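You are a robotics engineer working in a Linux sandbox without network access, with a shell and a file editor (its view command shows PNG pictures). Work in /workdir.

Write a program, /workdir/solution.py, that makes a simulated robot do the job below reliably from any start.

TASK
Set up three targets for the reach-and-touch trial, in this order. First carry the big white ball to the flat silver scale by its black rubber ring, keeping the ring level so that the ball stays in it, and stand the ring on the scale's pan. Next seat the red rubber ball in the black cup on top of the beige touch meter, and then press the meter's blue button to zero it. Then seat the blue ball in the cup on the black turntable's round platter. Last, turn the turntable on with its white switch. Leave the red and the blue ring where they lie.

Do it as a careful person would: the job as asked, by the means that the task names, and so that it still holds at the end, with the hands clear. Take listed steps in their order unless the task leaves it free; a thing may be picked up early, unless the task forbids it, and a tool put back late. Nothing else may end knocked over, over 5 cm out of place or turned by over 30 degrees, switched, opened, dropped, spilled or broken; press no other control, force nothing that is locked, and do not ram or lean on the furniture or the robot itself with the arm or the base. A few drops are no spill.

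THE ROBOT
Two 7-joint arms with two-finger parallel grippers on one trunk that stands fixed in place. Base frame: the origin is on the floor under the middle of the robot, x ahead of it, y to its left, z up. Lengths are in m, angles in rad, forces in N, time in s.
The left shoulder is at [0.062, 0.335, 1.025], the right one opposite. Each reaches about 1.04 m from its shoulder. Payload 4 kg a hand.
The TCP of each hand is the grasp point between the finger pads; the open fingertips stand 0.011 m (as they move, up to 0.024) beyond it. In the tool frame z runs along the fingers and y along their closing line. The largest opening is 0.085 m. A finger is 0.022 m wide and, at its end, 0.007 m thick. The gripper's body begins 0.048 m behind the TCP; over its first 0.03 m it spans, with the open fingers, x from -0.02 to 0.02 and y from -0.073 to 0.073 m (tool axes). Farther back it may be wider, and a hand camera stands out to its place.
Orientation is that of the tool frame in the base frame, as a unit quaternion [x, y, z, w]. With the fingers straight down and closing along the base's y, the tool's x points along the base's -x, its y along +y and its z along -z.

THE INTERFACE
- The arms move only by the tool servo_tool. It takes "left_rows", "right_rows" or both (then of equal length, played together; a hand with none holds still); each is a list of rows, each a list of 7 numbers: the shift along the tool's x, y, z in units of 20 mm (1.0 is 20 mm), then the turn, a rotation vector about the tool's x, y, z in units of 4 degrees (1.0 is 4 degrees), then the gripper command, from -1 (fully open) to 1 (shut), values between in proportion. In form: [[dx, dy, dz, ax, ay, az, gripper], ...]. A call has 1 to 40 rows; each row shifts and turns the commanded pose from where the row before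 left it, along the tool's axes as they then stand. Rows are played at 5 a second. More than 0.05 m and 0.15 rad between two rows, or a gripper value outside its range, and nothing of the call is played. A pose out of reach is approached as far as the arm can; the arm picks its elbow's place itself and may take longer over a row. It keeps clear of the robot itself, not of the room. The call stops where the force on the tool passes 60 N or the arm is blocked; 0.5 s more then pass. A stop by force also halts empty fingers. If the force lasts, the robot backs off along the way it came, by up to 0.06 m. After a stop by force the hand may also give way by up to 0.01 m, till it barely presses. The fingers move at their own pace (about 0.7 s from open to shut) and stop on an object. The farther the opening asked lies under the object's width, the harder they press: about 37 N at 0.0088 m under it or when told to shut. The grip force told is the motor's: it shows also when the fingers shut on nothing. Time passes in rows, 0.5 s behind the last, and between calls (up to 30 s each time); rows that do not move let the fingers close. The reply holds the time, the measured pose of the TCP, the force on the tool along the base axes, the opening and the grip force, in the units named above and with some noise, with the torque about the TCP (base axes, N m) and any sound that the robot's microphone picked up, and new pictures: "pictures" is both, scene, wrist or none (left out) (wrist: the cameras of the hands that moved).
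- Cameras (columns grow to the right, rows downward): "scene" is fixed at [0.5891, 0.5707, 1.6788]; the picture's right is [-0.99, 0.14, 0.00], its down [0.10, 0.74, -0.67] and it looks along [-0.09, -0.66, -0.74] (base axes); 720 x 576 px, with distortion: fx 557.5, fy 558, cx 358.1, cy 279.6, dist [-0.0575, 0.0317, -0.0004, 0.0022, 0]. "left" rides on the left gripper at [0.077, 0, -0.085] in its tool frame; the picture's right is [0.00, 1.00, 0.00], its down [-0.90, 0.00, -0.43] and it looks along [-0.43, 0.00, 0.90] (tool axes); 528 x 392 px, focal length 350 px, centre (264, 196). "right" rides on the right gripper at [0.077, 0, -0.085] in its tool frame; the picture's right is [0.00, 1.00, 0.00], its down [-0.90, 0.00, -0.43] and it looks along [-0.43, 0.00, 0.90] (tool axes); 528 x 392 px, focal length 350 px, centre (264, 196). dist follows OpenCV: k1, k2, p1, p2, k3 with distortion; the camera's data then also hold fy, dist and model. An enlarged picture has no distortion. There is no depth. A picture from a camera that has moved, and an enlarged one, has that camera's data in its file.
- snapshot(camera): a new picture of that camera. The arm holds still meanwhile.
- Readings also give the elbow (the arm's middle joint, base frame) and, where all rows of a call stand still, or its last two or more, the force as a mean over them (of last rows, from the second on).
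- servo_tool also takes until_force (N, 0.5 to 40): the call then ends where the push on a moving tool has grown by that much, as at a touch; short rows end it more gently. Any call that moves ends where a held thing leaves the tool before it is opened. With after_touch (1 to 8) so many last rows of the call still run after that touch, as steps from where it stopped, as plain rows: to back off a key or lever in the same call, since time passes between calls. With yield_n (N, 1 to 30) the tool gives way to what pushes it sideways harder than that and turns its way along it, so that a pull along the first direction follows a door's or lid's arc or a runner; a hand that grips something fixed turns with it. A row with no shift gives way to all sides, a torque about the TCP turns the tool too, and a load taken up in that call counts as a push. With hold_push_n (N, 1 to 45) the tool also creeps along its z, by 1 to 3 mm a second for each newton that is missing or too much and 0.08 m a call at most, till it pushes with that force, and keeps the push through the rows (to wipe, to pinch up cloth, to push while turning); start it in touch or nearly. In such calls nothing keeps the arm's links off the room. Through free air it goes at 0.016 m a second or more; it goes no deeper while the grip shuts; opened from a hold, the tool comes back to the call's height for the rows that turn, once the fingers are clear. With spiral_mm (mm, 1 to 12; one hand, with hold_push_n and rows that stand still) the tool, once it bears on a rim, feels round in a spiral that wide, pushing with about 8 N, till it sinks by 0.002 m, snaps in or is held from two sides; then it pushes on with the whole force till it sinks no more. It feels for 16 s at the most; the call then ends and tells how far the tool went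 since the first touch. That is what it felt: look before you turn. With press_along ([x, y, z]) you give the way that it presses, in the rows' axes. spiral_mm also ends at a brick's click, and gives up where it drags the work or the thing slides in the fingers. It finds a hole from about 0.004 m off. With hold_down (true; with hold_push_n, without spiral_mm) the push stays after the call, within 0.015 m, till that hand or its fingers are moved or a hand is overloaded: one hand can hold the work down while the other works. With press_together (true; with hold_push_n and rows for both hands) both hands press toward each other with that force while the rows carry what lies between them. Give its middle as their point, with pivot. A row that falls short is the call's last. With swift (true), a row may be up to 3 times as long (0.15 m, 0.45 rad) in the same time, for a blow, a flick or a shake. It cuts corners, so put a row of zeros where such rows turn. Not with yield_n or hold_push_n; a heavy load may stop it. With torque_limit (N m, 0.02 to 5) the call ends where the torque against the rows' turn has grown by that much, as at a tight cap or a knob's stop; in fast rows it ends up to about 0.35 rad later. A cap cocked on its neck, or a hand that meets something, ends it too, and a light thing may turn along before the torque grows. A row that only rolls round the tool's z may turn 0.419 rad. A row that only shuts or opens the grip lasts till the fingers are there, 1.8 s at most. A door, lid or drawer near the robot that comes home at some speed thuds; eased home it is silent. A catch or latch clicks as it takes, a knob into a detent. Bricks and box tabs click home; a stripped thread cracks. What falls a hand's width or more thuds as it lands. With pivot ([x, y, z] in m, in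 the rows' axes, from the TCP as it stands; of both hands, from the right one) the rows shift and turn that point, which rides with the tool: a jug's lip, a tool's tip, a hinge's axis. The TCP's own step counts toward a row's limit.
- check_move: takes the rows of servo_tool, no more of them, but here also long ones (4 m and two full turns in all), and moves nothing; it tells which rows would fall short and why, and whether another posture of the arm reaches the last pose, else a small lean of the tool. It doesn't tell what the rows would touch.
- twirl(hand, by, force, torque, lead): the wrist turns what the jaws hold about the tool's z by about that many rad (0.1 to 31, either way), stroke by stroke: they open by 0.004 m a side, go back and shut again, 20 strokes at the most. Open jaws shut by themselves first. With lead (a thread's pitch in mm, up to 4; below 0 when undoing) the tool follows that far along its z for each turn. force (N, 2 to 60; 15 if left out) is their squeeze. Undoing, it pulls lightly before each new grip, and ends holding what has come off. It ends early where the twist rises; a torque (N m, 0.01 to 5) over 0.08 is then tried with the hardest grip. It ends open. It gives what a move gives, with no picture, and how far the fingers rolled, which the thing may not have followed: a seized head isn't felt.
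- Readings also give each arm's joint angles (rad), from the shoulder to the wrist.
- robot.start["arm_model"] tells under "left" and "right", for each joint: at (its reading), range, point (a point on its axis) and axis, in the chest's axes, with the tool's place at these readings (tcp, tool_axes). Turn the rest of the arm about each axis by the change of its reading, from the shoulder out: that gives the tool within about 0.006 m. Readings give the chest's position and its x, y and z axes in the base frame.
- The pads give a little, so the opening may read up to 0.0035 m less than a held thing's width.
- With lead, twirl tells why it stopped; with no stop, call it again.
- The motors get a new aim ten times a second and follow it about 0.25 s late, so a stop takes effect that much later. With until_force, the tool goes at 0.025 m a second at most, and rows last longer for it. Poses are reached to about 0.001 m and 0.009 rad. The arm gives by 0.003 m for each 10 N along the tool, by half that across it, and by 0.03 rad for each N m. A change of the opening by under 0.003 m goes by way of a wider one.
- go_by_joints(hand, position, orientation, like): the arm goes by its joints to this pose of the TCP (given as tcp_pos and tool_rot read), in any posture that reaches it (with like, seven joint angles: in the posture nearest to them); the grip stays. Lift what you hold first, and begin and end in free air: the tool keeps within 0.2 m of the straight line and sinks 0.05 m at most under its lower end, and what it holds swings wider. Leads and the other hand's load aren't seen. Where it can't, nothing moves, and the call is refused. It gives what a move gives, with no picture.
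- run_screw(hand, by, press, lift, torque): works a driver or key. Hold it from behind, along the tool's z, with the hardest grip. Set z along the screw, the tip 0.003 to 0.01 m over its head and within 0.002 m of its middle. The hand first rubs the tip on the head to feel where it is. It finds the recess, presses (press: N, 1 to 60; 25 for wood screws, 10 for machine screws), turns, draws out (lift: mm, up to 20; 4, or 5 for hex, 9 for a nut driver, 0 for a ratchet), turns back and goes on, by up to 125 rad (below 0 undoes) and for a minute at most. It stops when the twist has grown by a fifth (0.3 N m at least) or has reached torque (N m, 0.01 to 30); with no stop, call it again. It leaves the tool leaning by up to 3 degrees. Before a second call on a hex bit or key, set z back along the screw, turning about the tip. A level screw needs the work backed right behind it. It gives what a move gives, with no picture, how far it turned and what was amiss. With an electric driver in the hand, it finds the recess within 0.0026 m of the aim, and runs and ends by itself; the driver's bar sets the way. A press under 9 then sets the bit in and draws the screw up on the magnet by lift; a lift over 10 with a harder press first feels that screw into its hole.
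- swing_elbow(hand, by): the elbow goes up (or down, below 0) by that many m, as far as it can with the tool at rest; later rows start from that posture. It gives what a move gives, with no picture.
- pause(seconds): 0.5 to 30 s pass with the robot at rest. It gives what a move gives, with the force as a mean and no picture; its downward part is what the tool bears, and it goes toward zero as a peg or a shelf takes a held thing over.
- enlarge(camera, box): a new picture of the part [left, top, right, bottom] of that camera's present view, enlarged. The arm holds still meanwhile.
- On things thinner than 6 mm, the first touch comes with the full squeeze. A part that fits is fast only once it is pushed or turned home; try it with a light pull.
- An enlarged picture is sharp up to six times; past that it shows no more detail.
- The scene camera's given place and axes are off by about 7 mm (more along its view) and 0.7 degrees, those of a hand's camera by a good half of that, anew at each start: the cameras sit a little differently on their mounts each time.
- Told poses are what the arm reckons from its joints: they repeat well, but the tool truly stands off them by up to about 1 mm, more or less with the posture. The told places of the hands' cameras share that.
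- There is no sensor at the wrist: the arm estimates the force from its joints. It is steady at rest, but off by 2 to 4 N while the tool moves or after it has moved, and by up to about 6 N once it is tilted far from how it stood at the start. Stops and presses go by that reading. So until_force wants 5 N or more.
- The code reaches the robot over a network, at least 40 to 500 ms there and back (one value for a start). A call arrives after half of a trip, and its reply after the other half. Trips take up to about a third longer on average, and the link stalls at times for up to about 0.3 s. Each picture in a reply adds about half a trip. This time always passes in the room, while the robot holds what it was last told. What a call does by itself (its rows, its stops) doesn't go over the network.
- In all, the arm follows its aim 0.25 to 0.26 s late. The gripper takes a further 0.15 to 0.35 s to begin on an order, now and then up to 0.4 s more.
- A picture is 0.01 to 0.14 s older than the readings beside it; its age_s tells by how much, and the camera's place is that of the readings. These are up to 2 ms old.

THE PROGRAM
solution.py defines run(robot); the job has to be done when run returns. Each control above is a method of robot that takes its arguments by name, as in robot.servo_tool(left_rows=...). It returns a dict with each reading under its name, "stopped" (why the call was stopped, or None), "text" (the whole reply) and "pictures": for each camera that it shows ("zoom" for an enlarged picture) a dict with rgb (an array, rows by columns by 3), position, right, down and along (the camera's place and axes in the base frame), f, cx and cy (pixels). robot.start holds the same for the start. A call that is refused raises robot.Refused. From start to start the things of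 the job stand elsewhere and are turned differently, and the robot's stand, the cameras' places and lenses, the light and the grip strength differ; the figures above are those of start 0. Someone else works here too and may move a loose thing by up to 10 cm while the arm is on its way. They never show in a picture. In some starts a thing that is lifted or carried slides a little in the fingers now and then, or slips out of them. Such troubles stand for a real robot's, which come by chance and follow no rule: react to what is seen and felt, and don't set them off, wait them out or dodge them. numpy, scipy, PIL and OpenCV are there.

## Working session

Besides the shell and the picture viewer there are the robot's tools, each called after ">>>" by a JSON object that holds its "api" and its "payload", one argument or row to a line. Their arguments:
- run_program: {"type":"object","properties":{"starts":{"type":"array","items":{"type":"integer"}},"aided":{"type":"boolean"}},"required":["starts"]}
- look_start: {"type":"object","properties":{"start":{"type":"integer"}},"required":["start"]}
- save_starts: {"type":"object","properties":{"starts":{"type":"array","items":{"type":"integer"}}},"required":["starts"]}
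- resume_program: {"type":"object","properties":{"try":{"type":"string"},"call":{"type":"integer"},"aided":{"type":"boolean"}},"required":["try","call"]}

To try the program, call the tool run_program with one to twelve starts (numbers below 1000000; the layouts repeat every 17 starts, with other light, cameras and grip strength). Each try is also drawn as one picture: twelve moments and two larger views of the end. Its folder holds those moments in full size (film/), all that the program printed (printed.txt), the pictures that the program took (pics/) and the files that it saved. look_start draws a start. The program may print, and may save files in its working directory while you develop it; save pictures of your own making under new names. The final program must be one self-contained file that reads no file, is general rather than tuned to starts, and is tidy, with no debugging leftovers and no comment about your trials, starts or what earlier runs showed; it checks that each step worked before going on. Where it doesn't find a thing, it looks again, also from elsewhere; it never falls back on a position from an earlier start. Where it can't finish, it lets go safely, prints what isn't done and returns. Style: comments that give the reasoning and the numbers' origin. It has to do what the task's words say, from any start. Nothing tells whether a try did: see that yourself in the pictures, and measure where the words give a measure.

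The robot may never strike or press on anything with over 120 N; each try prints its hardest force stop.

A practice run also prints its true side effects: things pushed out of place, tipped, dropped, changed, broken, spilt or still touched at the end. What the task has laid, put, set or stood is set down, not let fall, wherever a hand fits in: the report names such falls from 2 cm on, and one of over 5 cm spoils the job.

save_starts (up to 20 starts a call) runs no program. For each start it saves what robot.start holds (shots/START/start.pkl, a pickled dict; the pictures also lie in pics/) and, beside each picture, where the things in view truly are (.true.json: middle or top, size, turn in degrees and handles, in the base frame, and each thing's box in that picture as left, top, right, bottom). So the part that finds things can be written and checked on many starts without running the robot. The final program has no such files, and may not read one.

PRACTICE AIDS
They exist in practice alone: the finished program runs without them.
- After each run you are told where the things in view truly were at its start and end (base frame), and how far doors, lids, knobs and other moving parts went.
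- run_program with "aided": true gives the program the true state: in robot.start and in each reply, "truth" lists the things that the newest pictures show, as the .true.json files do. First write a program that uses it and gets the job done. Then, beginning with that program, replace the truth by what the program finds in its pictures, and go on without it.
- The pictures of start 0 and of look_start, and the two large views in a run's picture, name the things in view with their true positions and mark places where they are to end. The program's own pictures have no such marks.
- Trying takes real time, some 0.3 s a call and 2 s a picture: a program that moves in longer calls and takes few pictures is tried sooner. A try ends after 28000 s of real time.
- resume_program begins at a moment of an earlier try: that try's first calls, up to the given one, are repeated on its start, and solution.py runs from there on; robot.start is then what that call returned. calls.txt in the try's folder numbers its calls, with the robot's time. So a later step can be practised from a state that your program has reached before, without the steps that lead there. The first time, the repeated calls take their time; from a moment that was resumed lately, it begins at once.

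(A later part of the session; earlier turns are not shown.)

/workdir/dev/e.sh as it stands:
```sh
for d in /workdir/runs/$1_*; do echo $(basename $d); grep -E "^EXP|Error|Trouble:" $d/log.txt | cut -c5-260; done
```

>>> {"api": "run_program", "payload": {
  "starts": [2,5],
  "aided": true
}}

```text
start 2: the program ran to its end; ended at 76 s after 27 calls; force stops 0; side effects: none; picture: runs/053_start2/film.png
truly, at the start (base frame, m): rubber ball ring middle [0.66, -0.37, 0.857], turned -90.0 degrees; bench scale pan top [0.438, -0.075, 0.868], turned -90.0 degrees; red ball middle [0.47, -0.33, 0.88], turned -90.0 degrees; touch meter seat top [0.71, -0.12, 0.917], turned -90.0 degrees; zero button middle [0.579, -0.165, 0.909], slid to -0.0 (shut 0.0, open 0.004); blue ball middle [0.43, 0.13, 0.878], turned -90.0 degrees; turntable cup top [0.725, 0.095, 0.914], turned -90.0 degrees; turntable switch middle [0.572, 0.22, 0.905], turned to -25.0 degrees (shut -25.0, open 25.0); bench scale tare button middle [0.334, -0.13, 0.869], slid to -0.0 (shut 0.0, open 0.002); rubber ball ring middle [0.47, -0.33, 0.857], turned -90.0 degrees; bench scale middle [0.42, -0.075, 0.859], turned -90.0 degrees; rubber ball ring middle [0.43, 0.13, 0.857], turned -90.0 degrees; touch meter switch middle [0.583, -0.072, 0.91], turned to 25.0 degrees (shut -25.0, open 25.0); speed dial middle [0.578, 0.07, 0.91], turned to -50.0 degrees (shut -50.0, open 50.0); white ball middle [0.66, -0.37, 0.902], turned -90.0 degrees; touch meter cup middle [0.71, -0.12, 0.92], slid to 0.0 (shut -0.001, open 0.006)
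truly, at the end (base frame, m): rubber ball ring middle [0.766, -0.321, 0.857], turned -86.0 degrees; bench scale pan top [0.438, -0.075, 0.868], turned -90.0 degrees; red ball middle [0.47, -0.33, 0.88], turned -90.0 degrees; touch meter seat top [0.71, -0.12, 0.917], turned -90.0 degrees; zero button middle [0.579, -0.165, 0.909], slid to -0.0 (shut 0.0, open 0.004); blue ball middle [0.43, 0.13, 0.878], turned -90.0 degrees; turntable cup top [0.725, 0.095, 0.914], turned -90.0 degrees; turntable switch middle [0.572, 0.22, 0.905], turned to -25.0 degrees (shut -25.0, open 25.0); white ball middle [0.687, -0.251, 0.9], turned 64.0 degrees; touch meter cup middle [0.71, -0.12, 0.92], slid to 0.0 (shut -0.001, open 0.006); touch meter switch middle [0.583, -0.072, 0.91], turned to 25.0 degrees (shut -25.0, open 25.0); rubber ball ring middle [0.47, -0.33, 0.857], turned -90.0 degrees; bench scale middle [0.42, -0.075, 0.859], turned -90.0 degrees; touch meter cord middle [0.895, -0.125, 0.859]; lens cap middle [0.87, -0.045, 0.902], turned -88.0 degrees; camera lens middle [0.87, -0.045, 0.877], turned -88.0 degrees
truly, parts that move: zero button slides from 0 (shut) to 4 (open) mm: -0 at the start, -0 to -0 on the way, -0 at the end; turntable switch turns from -25 (shut) to 25 (open) degrees: -25 at the start, -25 to -25 on the way, -25 at the end; bench scale tare button slides from 0 (shut) to 2 (open) mm: -0 at the start, -0 to -0 on the way, -0 at the end; touch meter switch turns from -25 (shut) to 25 (open) degrees: 25 at the start, 25 to 25 on the way, 25 at the end; speed dial turns from -50 (shut) to 50 (open) degrees: -50 at the start, -50 to -50 on the way, -50 at the end; touch meter cup slides from -1 (shut) to 6 (open) mm: 0 at the start, 0 to 0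 on the way, 0 at the end
Traceback (most recent call last):
  File "solution.py", line 1416, in run
    try: _run(Spy())
         ~~~~^^^^^^^
  File "solution.py", line 1366, in run
    h.travel(h.overhead(start)); h.grip(ROLL_OPENING); h.move(start, until_force=15)
                                                       ~~~~~~^^^^^^^^^^^^^^^^^^^^^^^
  File "solution.py", line 607, in move
    raise Trouble(f"the {self.side} hand was stopped: {stopped}")
<run_path>.Trouble: the right hand was stopped: stopped in row 7 (right hand): the force on the tool changed by as much as was asked; the commanded pose now lies on the row's line, as far along as the tool got

start 5: the program ran to its end; ended at 77 s after 27 calls; force stops 0; side effects: none; picture: runs/053_start5/film.png
truly, at the start (base frame, m): rubber ball ring middle [0.66, -0.27, 0.857], turned -90.0 degrees; bench scale pan top [0.438, 0.086, 0.868], turned -90.0 degrees; red ball middle [0.47, -0.23, 0.88], turned -90.0 degrees; touch meter seat top [0.71, -0.02, 0.917], turned -90.0 degrees; zero button middle [0.579, -0.065, 0.909], slid to -0.0 (shut 0.0, open 0.004); blue ball middle [0.43, 0.23, 0.878], turned -90.0 degrees; turntable cup top [0.725, 0.195, 0.914], turned -90.0 degrees; turntable switch middle [0.572, 0.32, 0.905], turned to -25.0 degrees (shut -25.0, open 25.0); rubber ball ring middle [0.47, -0.23, 0.857], turned -90.0 degrees; touch meter switch middle [0.583, 0.028, 0.91], turned to 25.0 degrees (shut -25.0, open 25.0); bench scale tare button middle [0.334, 0.031, 0.869], slid to -0.0 (shut 0.0, open 0.002); bench scale middle [0.42, 0.086, 0.859], turned -90.0 degrees; white ball middle [0.66, -0.27, 0.902], turned -90.0 degrees; rubber ball ring middle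 [0.43, 0.23, 0.857], turned -90.0 degrees; speed dial middle [0.578, 0.17, 0.91], turned to -50.0 degrees (shut -50.0, open 50.0); touch meter cup middle [0.71, -0.02, 0.92], slid to 0.0 (shut -0.001, open 0.006)
truly, at the end (base frame, m): rubber ball ring middle [0.781, -0.221, 0.857], turned -88.0 degrees; bench scale pan top [0.438, 0.086, 0.868], turned -90.0 degrees; red ball middle [0.47, -0.23, 0.88], turned -90.0 degrees; touch meter seat top [0.71, -0.02, 0.917], turned -90.0 degrees; zero button middle [0.579, -0.065, 0.909], slid to -0.0 (shut 0.0, open 0.004); blue ball middle [0.43, 0.23, 0.878], turned -90.0 degrees; turntable cup top [0.725, 0.195, 0.914], turned -90.0 degrees; turntable switch middle [0.572, 0.32, 0.905], turned to -25.0 degrees (shut -25.0, open 25.0); white ball middle [0.701, -0.152, 0.9], turned 55.0 degrees; touch meter cup middle [0.71, -0.02, 0.92], slid to 0.0 (shut -0.001, open 0.006); touch meter switch middle [0.583, 0.028, 0.91], turned to 25.0 degrees (shut -25.0, open 25.0); rubber ball ring middle [0.47, -0.23, 0.857], turned -90.0 degrees; touch meter cord middle [0.895, -0.025, 0.859]; lens cap middle [0.87, 0.055, 0.902], turned -88.0 degrees; camera lens middle [0.87, 0.055, 0.877], turned -88.0 degrees; speed dial middle [0.578, 0.17, 0.91], turned to -50.0 degrees (shut -50.0, open 50.0)
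truly, parts that move: zero button slides from 0 (shut) to 4 (open) mm: -0 at the start, -0 to -0 on the way, -0 at the end; turntable switch turns from -25 (shut) to 25 (open) degrees: -25 at the start, -25 to -25 on the way, -25 at the end; touch meter switch turns from -25 (shut) to 25 (open) degrees: 25 at the start, 25 to 25 on the way, 25 at the end; bench scale tare button slides from 0 (shut) to 2 (open) mm: -0 at the start, -0 to -0 on the way, -0 at the end; speed dial turns from -50 (shut) to 50 (open) degrees: -50 at the start, -50 to -50 on the way, -50 at the end; touch meter cup slides from -1 (shut) to 6 (open) mm: 0 at the start, 0 to 0 on the way, 0 at the end
Traceback (most recent call last):
  File "solution.py", line 1416, in run
    try: _run(Spy())
         ~~~~^^^^^^^
  File "solution.py", line 1366, in run
    h.travel(h.overhead(start)); h.grip(ROLL_OPENING); h.move(start, until_force=15)
                                                       ~~~~~~^^^^^^^^^^^^^^^^^^^^^^^
  File "solution.py", line 607, in move
    raise Trouble(f"the {self.side} hand was stopped: {stopped}")
<run_path>.Trouble: the right hand was stopped: stopped in row 8 (right hand): the force on the tool changed by as much as was asked; the commanded pose now lies on the row's line, as far along as the tool got
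```

```bash
cd /workdir; dev/e.sh 053
```

```text
053_start2
out [ 0.662 -0.36   0.857] [ 0.685 -0.251  0.9  ] 0.111
_path>.Trouble: the right hand was stopped: stopped in row 7 (right hand): the force on the tool changed by as much as was asked; the commanded pose now lies on the row's line, as far along as the tool got
053_start5
out [ 0.661 -0.264  0.857] [ 0.7   -0.151  0.9  ] 0.12
_path>.Trouble: the right hand was stopped: stopped in row 8 (right hand): the force on the tool changed by as much as was asked; the commanded pose now lies on the row's line, as far along as the tool got
```

```bash
cd /workdir && ls dev runs | head -120 && cat dev/x22.py
```

```text
dev:
brief.sh
build.sh
e.sh
e1.py
e2.py
e3.py
e4.py
e5.py
ed.py
lib0.py
m0.png
m1.png
m2.png
mkexp.sh
mont.py
off.py
old
p_arm.py
p_head.py
p_job.py
p_see.py
pr.sh
sol_010.py
sol_020.py
sol_035.py
stats.py
t1.py
t10.py
t11.py
t12.py
t13.py
t14.py
t15.py
t16.py
t17.py
t18.py
t19.py
t2.py
t20.py
t21.py
t22.py
t23.py
t3.py
t4.py
t5.py
t6.py
t7.py
t8.py
t9.py
tile.py
trailer.py
v.png
v2.png
x1.py
x10.py
x11.py
x12.py
x13.py
x14.py
x15.py
x16.py
x17.py
x18.py
x19.py
x2.py
x20.py
x21.py
x22.py
x3.py
x4.py
x5.py
x6.py
x7.py
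x8.py
x9.py

runs:
002_start6
003_start11
004_start11
005_start11
006_start0
007_start13
007_start15
007_start2
007_start23
007_start27
007_start4
007_start5
007_start9
008_start4
009_start4
010_start101
010_start102
010_start103
010_start104
010_start105
010_start106
010_start107
010_start108
010_start109
010_start110
010_start111
010_start112
011_start101
012_start101
013_start101
014_start101
014_start105
014_start110
015_start101
016_start113
016_start114
016_start115
016_start116
016_start117
016_start118
016_start119
016_start120

ROLL_OPENING = 0.05
def roll_pose(foot, yaw, away, pitch, deep):
    radius = RADIUS["white"]
    reach = np.sqrt(radius ** 2 - (ROLL_OPENING / 2) ** 2)
    steepest = np.arccos(1 - RING_HEIGHT / radius)
    slope = min(steepest, np.arcsin(np.clip((away - RING_RADIUS) / radius, 0, 1)))
    ball = foot - away * heading(yaw) + (RING_HEIGHT + radius * np.cos(slope)) * UP
    behind = max(0, deep - reach * (steepest - slope))
    axes = tool_axes(yaw, pitch)
    return Pose(ball - axes @ [0.011 + reach, 0, fingertip(ROLL_OPENING) - behind], axes)

def run(robot):
    h = Hand(robot, "right")
    last = [np.array([0.68, -0.3, 0.857])]
    def state():
        T = robot.snapshot(camera='right')['truth']
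        b = next((np.array(t['centre']) for t in T if t['name'] == 'white ball'), None)
        c = [np.array(t['centre']) for t in T if t['name'] == 'rubber ball ring' and t['centre'][0] > 0.58]
        if c: last[0] = c[0]
        return last[0], b
    h.travel(camera_pose(np.array([0.7, -0.3, 0.88]), 0.35, 0))
    c, b = state(); home = at_height(c, TABLE)
    for pitch, deep in CASES:
        # out of the ring, toward +y
        foot = at_height(c, TABLE)
        h.travel(h.overhead(roll_pose(foot, 80, 0.02, 72, 0)))
        h.grip(ROLL_OPENING)
        p = shifted(roll_pose(foot, 80, 0.02, 72, 0), -0.025 * UP)
        h.move(p); h.move(shifted(p, 0.02 * heading(80)), 0.01)
        h.move(shifted(p, 0.055 * heading(80) + 0.04 * UP), 0.005)
        h.move(shifted(p, 0.07 * heading(80) + 0.04 * UP), 0.005)
        h.travel(camera_pose(np.array([0.7, -0.3, 0.88]), 0.35, 0))
        c, b = state(); print('EXP out', c, b, round(apart(c, b), 3))
        if apart(c, b) < 0.02: return
        # the ring beside the ball
        job = Job(robot); job.right = h; job.known = {'white': b}
        job.floor_under = lambda p: (None, TABLE); job.find_ring = lambda: True
        job.ring = at_height(c, TABLE)
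        job.ring_home = at_height(b, TABLE) + 0.105 * heading(-40)
        job.take_ring_home(); h.rise()
        c, b = state(); foot = at_height(c, TABLE); yaw = bearing(c - b); away = apart(c, b)
        start = roll_pose(foot, yaw, away + 0.012, pitch, deep)
        h.travel(h.overhead(start)); h.grip(ROLL_OPENING); h.move(start, until_force=15)
        for a in (0.07, 0.064, 0.056, 0.048, 0.04, 0.03, 0.02):
            h.play(h.rows(roll_pose(foot + 0.004 * heading(yaw), yaw, a + 0.004, pitch, deep), 0.004))
            c2, b2 = state()
            print('EXP', pitch, deep, a, 'ring', (1000 * (c2 - foot) @ heading(yaw)).round(), 'ball', (1000 * (b2 - c2) @ np.array([heading(yaw), heading(yaw + 90), UP]).T).round(), h.reading('contact_force'))
        h.move(backed(h.pose, 0.05)); h.grip(OPEN)
        c, b = state(); print('EXP end', c, b)
        if apart(c, b) > 0.02: return
        # ring and ball back home
        p = ring_pose(at_height(c, TABLE), 55)
        h.travel(h.overhead(backed(p, 0.045))); h.move(backed(p, 0.045)); h.move(p, 0.008, within=0.0007); h.grip(0.07); h.grip(0.062)
        h.move(shifted(h.pose, 0.006 * UP)); h.move(shifted(ring_pose(home, 55), 0.006 * UP), 0.015); h.move(ring_pose(home, 55)); h.release()
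        c, b = state()
CASES = [(72, 0.026), (62, 0.018), (80, 0.028)]
```

```bash
cd /workdir && cat dev/p_head.py dev/p_arm.py
```

```text
"""Sets up the three targets of the reach-and-touch trial.

The hand cameras survey the table. The right hand carries the white ball by its ring to
the scale, seats the red ball on the touch meter and zeroes the meter; the left hand seats
the blue ball on the turntable and switches that on. Each thing is looked at again just
before the hand gets to it, and each step is checked before the next one begins.

Lengths are in m, forces in N. Yaw and pitch are in degrees. Sizes of things were measured
in rectified pictures and by touch; their places always come from the present pictures.
"""
from collections import deque, namedtuple
from itertools import cycle

import cv2
import numpy as np
from scipy.optimize import least_squares
from scipy.spatial.transform import Rotation

UP = np.array([0.0, 0.0, 1.0])
TABLE = 0.85                        # height of the table's top

RADIUS = {"white": 0.05, "red": 0.03, "blue": 0.028}
WHITE_ON_RING = 0.052               # from the ring's foot to the middle of the white ball
RING_RADIUS, RING_HEIGHT = 0.0395, 0.014

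SCALE_HALF = np.array([0.11, 0.085])    # half its length and half its width
PAN_TOP = TABLE + 0.018
PAN_FROM_SCALE = np.array([0.018, 0])   # in a device's own axes, x runs from front to back
SCALE_PRINT = [[-0.086, 0], [-0.086, -0.055]]           # the display and the tare button

CUP_RADIUS = 0.0395                 # outside; both cups are alike
METER_TOP = TABLE + 0.051
METER_RIM, METER_SEAT = TABLE + 0.075, TABLE + 0.066    # seat: where the ball's foot rests
BUTTON_TOP, BUTTON_SIDE = TABLE + 0.063, 0.02
BUTTON_FROM_CUP = np.array([-0.131, -0.045])
METER_FROM_CUP, METER_HALF = np.array([-0.055, 0]), np.array([0.105, 0.072])

DECK_TOP, PLATTER_TOP = TABLE + 0.046, TABLE + 0.056    # the turntable's lid and platter
PLATTER_RADIUS, CUP_ORBIT = 0.095, 0.045
PLATTER_RIM, PLATTER_SEAT = TABLE + 0.072, TABLE + 0.063
DECK_FROM_PLATTER, DECK_HALF = np.array([-0.036, 0]), np.array([0.14, 0.104])
DISPLAY_FROM_PLATTER = np.array([-0.148, 0.004])
DISPLAY_HALF = np.array([0.013, 0.043])
SWITCH_FROM_PLATTER = np.array([-0.148, 0.080])         # the lever's pivot


class Trouble(Exception):
    """A step could not be done, or did not work."""


def heading(yaw):
    return np.array([np.cos(np.radians(yaw)), np.sin(np.radians(yaw)), 0.0])


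def bearing(vector):
    return np.degrees(np.arctan2(vector[1], vector[0]))


def at_height(point, z):
    return np.array([point[0], point[1], z])


def apart(a, b):
    """The distance of two points as seen from above."""
    return np.hypot(a[0] - b[0], a[1] - b[1])


def offset(origin, yaw, local):
    """Points given by x and y in a thing's own axes, in the base frame."""
    return origin + np.asarray(local) @ np.array([heading(yaw), heading(yaw + 90)])


# ---------------------------------------------------------------------------- moving

OPEN = 0.085
CAMERA = np.array([0.077, 0, -0.085])       # in the tool's axes
CAMERA_TILT = 25.4                          # it looks this much steeper than the fingers
# The TCP's height for free travel: go_by_joints may sink 0.05 m under it, and the fingers
# then still pass 0.04 m over the highest thing, the red ball on the meter.
SAFE = TABLE + 0.24
WITHDRAW = 0.045                            # back along the fingers, this frees them of a thing
# Joint angles with the elbow up and out, well off the straight-up upper arm where the
# shoulder would have to spin round. The two arms' joints are mirror images of each other.
EASY_POSTURE = np.array([-0.3, 0.8, -0.7, 1.4, 0.3, 1.0, 0.0])
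EASY_WEIGHT = np.array([0.3, 1.0, 0.6, 0.0, 0.3, 0.6, 0.3])

# The open hand and the wrist as spheres in the tool's axes: x, y, z and radius.
HAND_SPHERES = np.array(
    [[0, side * y, z, radius] for side in (-1, 1) for y, z, radius in
     ((0.046, 0.002, 0.011), (0.05, -0.025, 0.013), (0.053, -0.06, 0.02))]
    + [[0, 0, -0.07, 0.03], [-0.032, 0, -0.1, 0.025], [*CAMERA, 0.03]]
    + [[0, 0, z, 0.047] for z in np.arange(-0.11, -0.32, -0.04)])

Pose = namedtuple("Pose", "position axes")
# An upright box on the table, given by the middle of its top, and all that lies within
# `rounding` of it. With no width, that makes a ball on a post.
Block = namedtuple("Block", "top yaw half rounding")
# A held thing: the pose at which it was gripped, and its middle in the tool's axes.
Load = namedtuple("Load", "name home middle")


def tool_axes(yaw, pitch):
    """Fingers pointing toward yaw and pitch under level, with the camera on top."""
    sine, cosine = np.sin(np.radians(pitch)), np.cos(np.radians(pitch))
    x, z = heading(yaw) * sine + UP * cosine, heading(yaw) * cosine - UP * sine
    return np.column_stack([x, np.cross(z, x), z])


def shifted(pose, shift):
    return Pose(pose.position + shift, pose.axes)


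def backed(pose, distance):
    return shifted(pose, -distance * pose.axes[:, 2])


def between(a, b, share):
    turn = Rotation.from_matrix(a.axes.T @ b.axes).as_rotvec()
    return Pose(a.position + share * (b.position - a.position),
                a.axes @ Rotation.from_rotvec(share * turn).as_matrix())


def camera_pose(target, distance, yaw, slope=90):
    """The pose from which the hand's camera looks down this slope at the target."""
    axes = tool_axes(yaw, slope - CAMERA_TILT)
    return Pose(target - distance * tool_axes(yaw, slope)[:, 2] - axes @ CAMERA, axes)


def hand_spheres(pose):
    centres = pose.position + HAND_SPHERES[:, :3] @ pose.axes.T
    return np.column_stack([centres, HAND_SPHERES[:, 3]])


def clearance(spheres, blocks):
    """The least gap between the spheres and the blocks; below 0 they overlap."""
    gaps = [1.0]
    for block in blocks:
        local = (spheres[:, :3] - block.top) @ Rotation.from_euler(
            "z", block.yaw, degrees=True).as_matrix()
        local[:, :2] = np.abs(local[:, :2]) - block.half
        outside = np.linalg.norm(np.maximum(local, 0), axis=1)
        gaps.append(np.min(outside - block.rounding - spheres[:, 3]))
    return min(gaps)


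def fingertip(opening):
    """How far the fingertips stand beyond the TCP: they swing forward as they shut.

    An arc of the fingers' 0.0575 m links, from 0.011 when open to 0.024 when shut.
    """
    return np.sqrt(0.0575 ** 2 - (opening / 2 - 0.0055) ** 2) - 0.033


class Arm:
    """The arm's geometry, to choose postures and to tell how easy a pose is."""

    def __init__(self, start, side):
        model = start["arm_model"][side]
        self.mirror = 1 if side == "right" else -1
        self.zero, self.range = np.array(model["at"]), np.array(model["range"])
        self.points = np.array(model["point"]) + start["chest position"]
        self.directions = np.array(model["axis"])
        self.tool = Pose(np.array(model["tcp"]) + start["chest position"],
                         np.array(model["tool_axes"]).T)
        self.shoulder = self.points[1]

    def forward(self, joints):
        """The tool's pose, and its Jacobian."""
        turns = Rotation.from_rotvec(self.directions * (joints - self.zero)[:, None]).as_matrix()
        axes, shift, points, directions = np.eye(3), np.zeros(3), [], []
        for point, direction, turn in zip(self.points, self.directions, turns):
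            points.append(axes @ point + shift)
            directions.append(axes @ direction)
            shift, axes = shift + axes @ (point - turn @ point), axes @ turn
        position = axes @ self.tool.position + shift
        jacobian = np.hstack([np.cross(directions, position - np.array(points)), directions]).T
        return Pose(position, axes @ self.tool.axes), jacobian

    def posture(self, pose):
        """The joint angles nearest to the easy posture that reach the pose, or None."""
        joints = EASY_POSTURE.copy()
        for step in range(80):
            now, jacobian = self.forward(joints)
            error = np.r_[pose.position - now.position,
                          Rotation.from_matrix(pose.axes @ now.axes.T).as_rotvec()]
            pull = 0.4 * EASY_WEIGHT * (EASY_POSTURE - joints) * (step < 65)
            change = pull + jacobian.T @ np.linalg.solve(
                jacobian @ jacobian.T + 1e-4 * np.eye(6), error - jacobian @ pull)
            joints = np.clip(joints + change / max(1, np.abs(change).max() / 0.3), *self.range.T)
        return joints if np.abs(error).max() < 0.001 else None

    def ease(self, pose):
        """How far (rad) the joints stay from their ends at this pose; -1 if out of reach."""
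        joints = self.posture(pose)
        if joints is None:
            return -1
        # An elbow bent by under 0.3 rad has next to no reach left.
        return min(np.min(joints - self.range[:, 0]), np.min(self.range[:, 1] - joints),
                   joints[3] - 0.3)


class Hand:
    """One arm with its gripper and camera. A move that doesn't arrive raises Trouble."""

    def __init__(self, robot, side):
        self.robot, self.side = robot, side
        self.arm = Arm(robot.start, side)
        self.reply = robot.start
        self.opening = OPEN                 # as asked of the fingers
        self.load = None
        self.balance = None                 # the table's colour as this camera shows it
        self.mount = np.zeros(6)            # the camera's shift and turn off its told place

    def reading(self, name):
        return self.reply[f"{self.side}_{name}"]

    @property
    def pose(self):
        return Pose(np.array(self.reading("tcp_pos")),
                    Rotation.from_quat(self.reading("tool_rot")).as_matrix())

    def holds(self):
        """Fingers that are asked for an opening press only while something is between."""
        return self.load is not None and self.reading("grasp_force") > 3

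    def load_at(self, pose):
        """A sphere round the load with the hand at this pose, 5 mm wider for its sliding."""
        if not self.holds():
            raise Trouble(f"the {self.side} hand has lost its load")
        radius = RADIUS.get(self.load.name, RING_RADIUS)
        return np.r_[pose.position + pose.axes @ self.load.middle, radius + 0.005]

    def look(self):
        picture = self.robot.snapshot(camera=self.side)["pictures"][self.side]
        if self.balance is None:
            # The first picture shows mostly the grey table, which so becomes (1, 1, 1).
            upper = picture["rgb"][:FINGER_PIXELS[:, 1].min()].reshape(-1, 3)
            self.balance = np.median(upper, axis=0).astype("f") + 4
        return View(picture, self.balance, self.mount)

    def rows(self, pose, step):
        """servo_tool's rows for the straight line from the present pose to this one."""
        start = self.pose
        shift = pose.position - start.position
        turn = Rotation.from_matrix(start.axes.T @ pose.axes).as_rotvec()
        count = int(max(np.linalg.norm(shift) / step, np.linalg.norm(turn) / (4 * step))) + 1
        return [[*(shift @ between(start, pose, row / count).axes / count / 0.02).tolist(),
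                 *(np.degrees(turn) / count / 4).tolist(), float(1 - 2 * self.opening / OPEN)]
                for row in range(count)]

    def play(self, rows, **options):
        """Plays the rows, and gives the reason if they were stopped."""
        for first in range(0, len(rows), 40):
            self.reply = self.robot.servo_tool(
                **{f"{self.side}_rows": rows[first:first + 40]}, **options)
            if self.reply["stopped"] or "out of reach" in self.reply["text"]:
                return self.reply["stopped"] or "the pose is out of reach"
        return None

    def move(self, pose, step=0.03, within=0.003, **options):
        """A straight move at `step` a row, mended until it is within that of the pose."""
        for _ in range(3):
            stopped = self.play(self.rows(pose, step), **options)
            if stopped:
                raise Trouble(f"the {self.side} hand was stopped: {stopped}")
            miss = np.linalg.norm(self.pose.position - pose.position)
            if miss < within:
                return
        if miss > 0.003:
            raise Trouble(f"the {self.side} hand stays {miss:.3f} m off its aim")

    def feel(self, shift, force=5):
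        """Creeps by that shift, and tells whether a touch ended it."""
        stopped = self.play(self.rows(shifted(self.pose, shift), 0.001), until_force=force)
        if stopped and "force on the tool changed" not in stopped:
            raise Trouble(f"the {self.side} hand was stopped: {stopped}")
        return bool(stopped)

    def grip(self, opening):
        self.opening = opening
        self.play(self.rows(self.pose, 1))

    def take(self, name, middle, opening, widths):
        """Shuts the fingers, and tells whether they press on something of such a width."""
        self.grip(opening)
        self.load = Load(name, self.pose, (middle - self.pose.position) @ self.pose.axes)
        return widths[0] < self.reading("width") < widths[1] and self.reading("grasp_force") > 6

    def release(self):
        """Opens the fingers, and draws them back the way they point."""
        self.grip(OPEN)
        self.load = None
        self.move(backed(self.pose, WITHDRAW), 0.01)

    def overhead(self, pose):
        """The pose raised to the safe height, and drawn in as far as the arm's reach asks."""
        high = shifted(pose, UP * max(0, SAFE - pose.position[2]))
        nearer = (shifted(high, -way * heading(self.yaw_to(pose.position)))
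                  for way in np.arange(0, 0.15, 0.02))
        return next((there for there in nearer if self.arm.ease(there) > 0.1), high)

    def rise(self):
        if self.pose.position[2] < SAFE - 0.01:
            self.move(self.overhead(self.pose))

    def travel(self, pose):
        """Goes anywhere: up, across by the joints into an easy posture, and down."""
        high = self.overhead(pose)
        joints = self.arm.posture(high)
        if joints is None:
            raise Trouble(f"the {self.side} hand can't reach {pose.position.round(2)}")
        self.rise()
        aim = dict(hand=self.side, position=high.position.tolist(), like=joints.tolist(),
                   orientation=Rotation.from_matrix(high.axes).as_quat().tolist())
        try:
            self.reply = self.robot.go_by_joints(**aim)
        except self.robot.Refused:
            # Higher up and nearer the aim, the joints have more room to find a way.
            trace('REFUSED')
            self.move(shifted(between(self.pose, high, 0.5), 0.05 * UP))
            self.reply = self.robot.go_by_joints(**aim)
        if self.reply["stopped"]:
            raise Trouble(f"the {self.side} arm was stopped: {self.reply['stopped']}")
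        if np.linalg.norm(high.position - pose.position) > 0.001:
            self.move(pose)

    def park(self):
        """High up on its own side, out of the other hand's way."""
        place = np.array([0.55, -0.45 * self.arm.mirror, SAFE + 0.06])
        if apart(self.pose.position, place) > 0.05:
            self.travel(Pose(place, tool_axes(0, 65)))

    def yaw_to(self, point):
        return bearing(point - self.arm.shoulder)

    def look_at(self, point, distance, turn=0):
        """A picture of the point from straight above, or as nearly so as the arm reaches."""
        for slope in (90, 80, 70, 60, 50):
            pose = camera_pose(point, distance, self.yaw_to(point) + turn, slope)
            if self.arm.ease(shifted(pose, UP * max(0, SAFE - pose.position[2]))) > 0.1:
                break
        self.travel(pose)
        return self.look()

    def calibrate(self, sightings, height):
        """Finds the camera's mount from views of one point, and gives that point.

        Each sighting is a view and the point as placed by it. A mount's error turns with
        the hand while the point stays, which tells the two apart. The weights are the
        spreads to be expected: for the mount 3.5 mm across its view, 6 mm along it and 0.35
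        degrees; for a sighting 0.6 mm across it and more along it; 1 mm for the known height.
        """
        def misfit(unknown):
            shift, turn, point = unknown.reshape(3, 3)
            parts = [shift / [0.0035, 0.0035, 0.006], turn / 0.006, [(point[2] - height) / 0.001]]
            for view, seen in sightings:
                sight = (seen - view.origin) @ view.axes
                miss = ((point - view.told_origin) @ view.told_axes
                        - shift - sight - np.cross(turn, sight))
                along = sight * (miss @ sight) / (sight @ sight)
                parts += [(miss - along) / 0.0006, along / (0.0006 + 0.03 * sight @ sight)]
            return np.concatenate(parts)

        fit = least_squares(misfit, np.r_[np.zeros(6), sightings[0][1]], x_scale=0.001)
        trace('CAL', fit.x[6:], fit.x[:6], round(fit.cost, 1))
        # A sound fit leaves a cost of a few units; far more means that the point has moved.
        if fit.cost > 25:
            raise Trouble("the views don't agree")
        self.mount = fit.x[:6]
        return fit.x[6:]
```

```bash
cd /workdir && sed -n 1,330p dev/p_job.py
```

```text
# ---------------------------------------------------------------------------- the job

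TRIES = 6                           # of each step

# Where the cameras go, 0.48 m over the table, until all things are found. One picture
# covers about 0.5 by 0.7 m; together they cover all that the arms reach.
STATIONS = [("left", 0.68, 0.15), ("right", 0.65, -0.16), ("right", 0.41, -0.05),
            ("left", 0.41, 0.18), ("right", 0.46, -0.36), ("left", 0.46, 0.45),
            ("right", 0.74, -0.40), ("left", 0.74, 0.42), ("right", 0.56, 0.0)]
# After a round that has missed something they all move, and glare and fingers with them.
STATION_SHIFTS = [(0, 0), (-0.06, 0.04), (-0.02, -0.06), (-0.02, 0.06), (-0.07, -0.04)]

# The ball overhangs the ring, so the fingers come from the side, as flat as the box under
# the gripper allows. Their tips stop 6 mm short of the ring's middle: 3 mm farther they
# would squeeze the ball, 3 mm less and they would slip off the ring.
RING_PITCH, RING_SHORT = 26, 0.006
# Openings asked: the first tries the 79 mm ring with some 10 N and can't squeeze the ball
# out if it misses; the second holds it with the full force.
RING_TRY, RING_SQUEEZE = 0.070, 0.062
RING_HELD = (0.0725, 0.0785)        # openings read on the ring; more is the ball
SKIM = 0.0008                       # the fingers' lower corners over the table
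ON_PAN = 0.025                      # this near the pan's middle, the whole ring is on the pan

# From the TCP to the middle of a gripped ball. The pads, which swing forward, are then centred
# on a small ball. The white one is wider than they open: their tips meet it at 0.0373 and
# hold it by friction if pressed on by 2 mm. Pressed on by 6 mm they would stay wedged on it.
DEPTH = {"white": 0.035, "red": 0.0105, "blue": 0.0105}
# Openings read on a ball that is well held. Under 83.5 mm, the white one slants too much
# at the fingertips for their friction.
BALL_HELD = {"white": (0.0835, 0.088), "red": (0.056, 0.063), "blue": (0.052, 0.059)}


def ring_pose(foot, yaw, short=RING_SHORT):
    """The pose that grips a ring standing at foot.

    The fingers are 22 mm wide, and their slanting tips meet the ring 13 mm over its foot.
    """
    axes = tool_axes(yaw, RING_PITCH)
    corner = foot + SKIM * UP - heading(yaw) * (short + 0.013 * np.tan(np.radians(RING_PITCH)))
    return Pose(corner + 0.011 * axes[:, 0] - fingertip(0.078) * axes[:, 2], axes)


class Job:
    def __init__(self, robot):
        self.robot = robot
        self.left, self.right = Hand(robot, "left"), Hand(robot, "right")
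        self.known = {}                     # each thing as it was last seen
        self.views = []                     # from the stations, each with its hand
        self.ring_home = None               # the black ring's foot where it first stood
        self.ring = None                    # where the hand last left that ring
        self.ring_set_down = False          # whether that was on the pan, and on purpose
        self.watch_yaws = cycle((-55, -80))
        self.station_shifts = deque(STATION_SHIFTS)

    def other(self, hand):
        return self.left if hand is self.right else self.right

    # ------------------------------------------------------------------------ finding

    def floor_under(self, point):
        """The device that a ball at this place lies on, if any, and the height of its foot."""
        meter, turntable, scale = (self.known[name] for name in ("meter", "turntable", "scale"))

        def over(origin, yaw, middle, half):
            away = point - offset(origin, yaw, middle)
            return np.all(np.abs([away @ heading(yaw), away @ heading(yaw + 90)]) < half)

        floors = [(apart(point, meter.cup) < CUP_RADIUS, "meter", METER_SEAT),
                  (over(meter.cup, meter.yaw, METER_FROM_CUP, METER_HALF), "meter", METER_TOP),
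                  (apart(point, turntable.cup) < CUP_RADIUS, "turntable", PLATTER_SEAT),
                  (apart(point, turntable.platter) < PLATTER_RADIUS, "turntable", PLATTER_TOP),
                  (over(turntable.platter, turntable.yaw, DECK_FROM_PLATTER, DECK_HALF),
                   "turntable", DECK_TOP),
                  (over(scale.middle, scale.yaw, [0, 0], SCALE_HALF), "scale", PAN_TOP)]
        return next(((name, z) for under, name, z in floors if under), (None, TABLE))

    def blocks(self, *but):
        """What stands on the table, for keeping clear of it; a device counts with its controls."""
        blocks = []
        for name, thing in self.known.items():
            if name in ("meter", "turntable"):
                blocks.append(Block(thing.cup, 0, [0.036, 0.036], 0))
            if name in but:
                continue
            if name == "meter":
                top = offset(at_height(thing.cup, BUTTON_TOP), thing.yaw, METER_FROM_CUP)
                blocks.append(Block(top, thing.yaw, METER_HALF, 0))
            elif name == "turntable":
                top = offset(at_height(thing.platter, PLATTER_RIM), thing.yaw, DECK_FROM_PLATTER)
                blocks.append(Block(top, thing.yaw, DECK_HALF, 0))
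            elif name == "scale":
                blocks.append(Block(thing.middle, thing.yaw, SCALE_HALF, 0))
            else:
                blocks += [Block(thing, 0, [0, 0], RADIUS[name]),
                           Block(at_height(thing, TABLE + RING_HEIGHT), 0, [0.035, 0.035], 0)]
        return blocks

    def find(self, name, view):
        """The named thing as this picture shows it, or None."""
        if name == "meter":
            return find_meter(view)
        if name == "turntable":
            return find_turntable(view)
        if name == "scale":
            return find_scale(view, self.known.get("meter"))
        floor = self.floor_under(self.known[name])[1] if name in self.known else TABLE
        if name == "white":
            return find_white_ball(view, floor)
        return find_small_ball(view, name, floor)

    def survey(self, near=None):
        """Looks from one station after another, nearest first, until every thing has a place."""
        def missing():
            return [name for name in ("meter", "turntable", "scale", *RADIUS)
                    if name not in self.known]

        for side, x, y in sorted(STATIONS, key=lambda s: 0 if near is None else apart(s[1:], near)):
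            if not missing():
                break
            hand = getattr(self, side)
            station = camera_pose(at_height(np.add((x, y), self.station_shifts[0]), TABLE), 0.48, 0)
            if apart(self.other(hand).pose.position, station.position) < 0.27:
                self.other(hand).park()
            hand.travel(station)
            view = hand.look()
            self.views.append((view, hand))
            for name in missing():
                found = self.find(name, view)
                if found is not None:
                    self.known[name] = found
        if missing():
            self.station_shifts.rotate(-1)
            raise Trouble("not found anywhere: " + ", ".join(missing()))

    def look_closely(self, hand, name):
        """A view of a ball from straight above it.

        If the ball isn't there, the hand looks again turned, and then all over the table.
        """
        misses = 0
        for _ in range(7):
            last = self.known[name]
            view = hand.look_at(last, 0.28, 25 * (misses % 2))
            ball = self.find(name, view)
            if ball is None:
                misses += 1
                if misses % 2 == 0:
                    self.survey(near=self.known.pop(name))
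                    self.other(hand).park()
                continue
            self.known[name] = ball
            if apart(ball, last) < 0.03 and self.floor_under(ball) == self.floor_under(last):
                return view
        raise Trouble(f"the {name} ball can't be made out from close by")

    def look_again(self, hand, name, sightings=None):
        """Makes sure that a ball is still in its place, and makes that place surer.

        With a list of earlier sightings, all of them together mend the camera's mount too.
        """
        view = hand.look()
        ball, last = self.find(name, view), self.known[name]
        if ball is None or apart(ball, last) > 0.02:
            raise Trouble(f"the {name} ball isn't where it was")
        floor = self.floor_under(last)[1]
        if sightings is None:
            # Known heights are surer than the ball's size: it lies low, or on a ring's rim.
            heights = floor + RADIUS[name] + np.array([0, RING_HEIGHT])
            self.known[name] = view.slid(ball, heights[np.abs(heights - ball[2]).argmin()])
        else:
            sightings.append((view, ball))
            self.known[name] = hand.calibrate(
                sightings, floor + (WHITE_ON_RING if name == "white" else RADIUS[name]))
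        return self.known[name]

    def sight(self, hand, name):
        """Two sightings of a ball in its ring, with the hand turned between them."""
        sightings = [(self.look_closely(hand, name), self.known[name])]
        ball = self.known[name]
        turned = [camera_pose(ball, 0.22, hand.yaw_to(ball) + turn * hand.arm.mirror, slope)
                  for slope in (90, 75) for turn in (-50, 50, -30, 30)]
        hand.move(next((pose for pose in turned if hand.arm.ease(pose) > 0.25), hand.pose))
        self.look_again(hand, name, sightings)
        return sightings

    def find_things(self):
        """The cameras sit up to 1 cm off their told places, which each one has to learn."""
        self.survey()
        self.sight(self.right, "red")
        self.sight(self.left, "blue")
        # A slanting view shows a cup's side wall too, so the steepest one places it best.
        for name in ("meter", "turntable"):
            rough = self.known[name]
            view, hand = min(self.views, key=lambda seen: apart(seen[0].origin, rough.cup))
            view.remount(hand.mount)
            self.known[name] = self.find(name, view) or rough

    # ------------------------------------------------------------------------ handling

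    def roomiest(self, hand, options, blocks):
        """Of options (drawback, pose, ...), the one with most room to things and joints' ends.

        2 cm and 0.4 rad are room enough, also where the hand comes and goes; with that much,
        the drawback decides.
        """
        def room(pose):
            return min(min(1, clearance(hand_spheres(there), blocks) / 0.02,
                           hand.arm.ease(there) / 0.4) for there in (pose, backed(pose, WITHDRAW)))

        best = max(options, key=lambda option: room(option[1]) - option[0])
        trace('ROOM', best[0], best[1].position, bearing(best[1].axes[:, 2]), room(best[1]))
        if room(best[1]) < 0.1:
            raise Trouble(f"there is no room for the {hand.side} hand")
        return best

    def pick_ball(self, hand, name):
        """Grips a ball from above, looking at it twice more on the way."""
        ball, radius = self.known[name], RADIUS[name]
        # A pitch of 72 puts the camera over the ball, where a ring doesn't shift its outline.
        options = [(abs(turn) / 3600 + (72 - pitch) / 100,
                    backed(Pose(ball, tool_axes(hand.yaw_to(ball) + turn, pitch)), DEPTH[name]))
                   for turn in range(-90, 91, 15) for pitch in (72, 62, 52, 42)]
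        pose = self.roomiest(hand, options, self.blocks(name, self.floor_under(ball)[0]))[1]
        hand.travel(hand.overhead(backed(pose, 0.07)))
        self.look_again(hand, name)
        hand.move(backed(pose, 0.07), 0.025)
        ball = self.look_again(hand, name)
        for deeper in (0, 0.002, 0.004):
            hand.move(backed(Pose(ball, pose.axes), DEPTH[name] - deeper),
                      within=0.001, until_force=15)
            # Asking for 8 mm under its width gives nearly the full squeeze.
            held = hand.take(name, ball, min(2 * radius, OPEN) - 0.008, BALL_HELD[name])
            trace('PICK', name, ball, hand.load.middle, hand.reading("width"), hand.reading("grasp_force"))
            if held:
                return
            hand.grip(OPEN)
        raise Trouble(f"the fingers get no hold on the {name} ball")

    def pose_to_put(self, hand, goal):
        """The pose that has the load at the goal, as steep as the arm easily reaches."""
        for pitch in range(72, 39, -4):
            axes = tool_axes(hand.yaw_to(goal), pitch)
            pose = Pose(goal - axes @ hand.load.middle, axes)
            if hand.arm.ease(shifted(pose, 0.04 * UP)) > 0.25:
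                break
        return pose

    def carry(self, hand, goal, **options):
        """Lifts the load until it clears all things by 15 mm, and takes it to the goal."""
        start, blocks = hand.pose, self.blocks(hand.load.name)
        for z in np.arange(min(SAFE, max(start.position[2], goal.position[2])), SAFE + 0.01, 0.005):
            ends = [Pose(at_height(pose.position, z), pose.axes) for pose in (start, goal)]
            way = [between(*ends, share) for share in np.linspace(0, 1, 25)]
            if all(clearance(np.vstack([hand_spheres(pose), hand.load_at(pose)]), blocks) > 0.015
                   for pose in way):
                break
        trace('CARRY z', z)
        if z > start.position[2] + 0.002:
            hand.move(ends[0], 0.01)
        hand.move(ends[1], 0.02, **options)

    def set_down(self, hand, pose, unsure):
        """Lowers the load until it bears, within `unsure` of the pose, and lets go."""
        hand.move(shifted(pose, (unsure + 0.008) * UP), 0.01, within=0.0015)
        # The force reading wanders, so a touch counts only where there is something to touch.
        for _ in range(4):
            touched = hand.feel(UP * (pose.position[2] - unsure - 0.004 - hand.pose.position[2]))
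            if not touched or hand.pose.position[2] < pose.position[2] + unsure:
                break
        trace('DOWN', touched, hand.pose.position - pose.position)
        if not touched:
            raise Trouble(f"nothing bears the {hand.side} hand's load")
        hand.release()

    def let_go(self):
        """Puts back whatever a hand still holds, and lifts both hands clear."""
        for hand in (self.left, self.right):
            try:
                if hand.holds():
                    if apart(hand.pose.position, hand.load.home.position) > 0.005:
                        self.carry(hand, shifted(hand.load.home, 0.02 * UP))
                    self.set_down(hand, hand.load.home, 0.008)
                elif hand.load is not None:
                    # A lost ball is looked for first where it fell.
                    name = hand.load.name
                    if name in self.known:
                        self.known[name] = at_height(hand.pose.position, self.known[name][2])
                    hand.release()
                elif hand.pose.position[2] < TABLE + 0.14:
                    hand.move(backed(hand.pose, WITHDRAW), 0.01)
                hand.rise()
                if hand.opening < OPEN:
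                    hand.grip(OPEN)
            except (Trouble, self.robot.Refused) as trouble:
                print(f"The {hand.side} hand isn't clear: {trouble}")

    # ------------------------------------------------------------------------ white ball

    def face_scale(self):
        """Posts the left camera by the scale, at another place each time."""
        self.left.travel(camera_pose(self.known["scale"].pan, 0.45, next(self.watch_yaws), 63))

    def watch_scale(self):
        """The pan as the left camera sees it now, with the white ball and its hand left out."""
        hand, view = self.right, self.left.look()
        ball = hand.load_at(hand.pose) if hand.load else [*self.known["white"], RADIUS["white"]]
        view.hide([*hand_spheres(hand.pose), ball])
        scale = find_scale(view, self.known["meter"], self.known.pop("scale"))
        if scale is None:
            raise Trouble("the scale isn't where it was")
        self.known["scale"] = scale
        return scale.pan

    def place_on_pan(self):
        """The ring's place on the pan, and the hand's yaw there.

        The hand stays on the right, out of the left camera's sight line. The pan is 6 cm
        wider than the ring, which may stand a little aside if that gives the hand room.
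        """
        places = [(abs(yaw - 55) / 3600 + 25 * abs(aside),
                   self.known["scale"].pan + aside * heading(yaw + 90), yaw)
                  for yaw in range(40, 116, 5) for aside in (-0.016, -0.008, 0, 0.008, 0.016)]
        return self.roomiest(self.right, [(drawback, ring_pose(foot, yaw), foot, yaw)
                                          for drawback, foot, yaw in places],
                             self.blocks("white", "scale"))[2:]

    def grip_ring(self, sightings):
        """Grips the ring under the white ball, and gives how far short of its middle."""
        hand = self.right
        device, floor = self.floor_under(self.known["white"])
```

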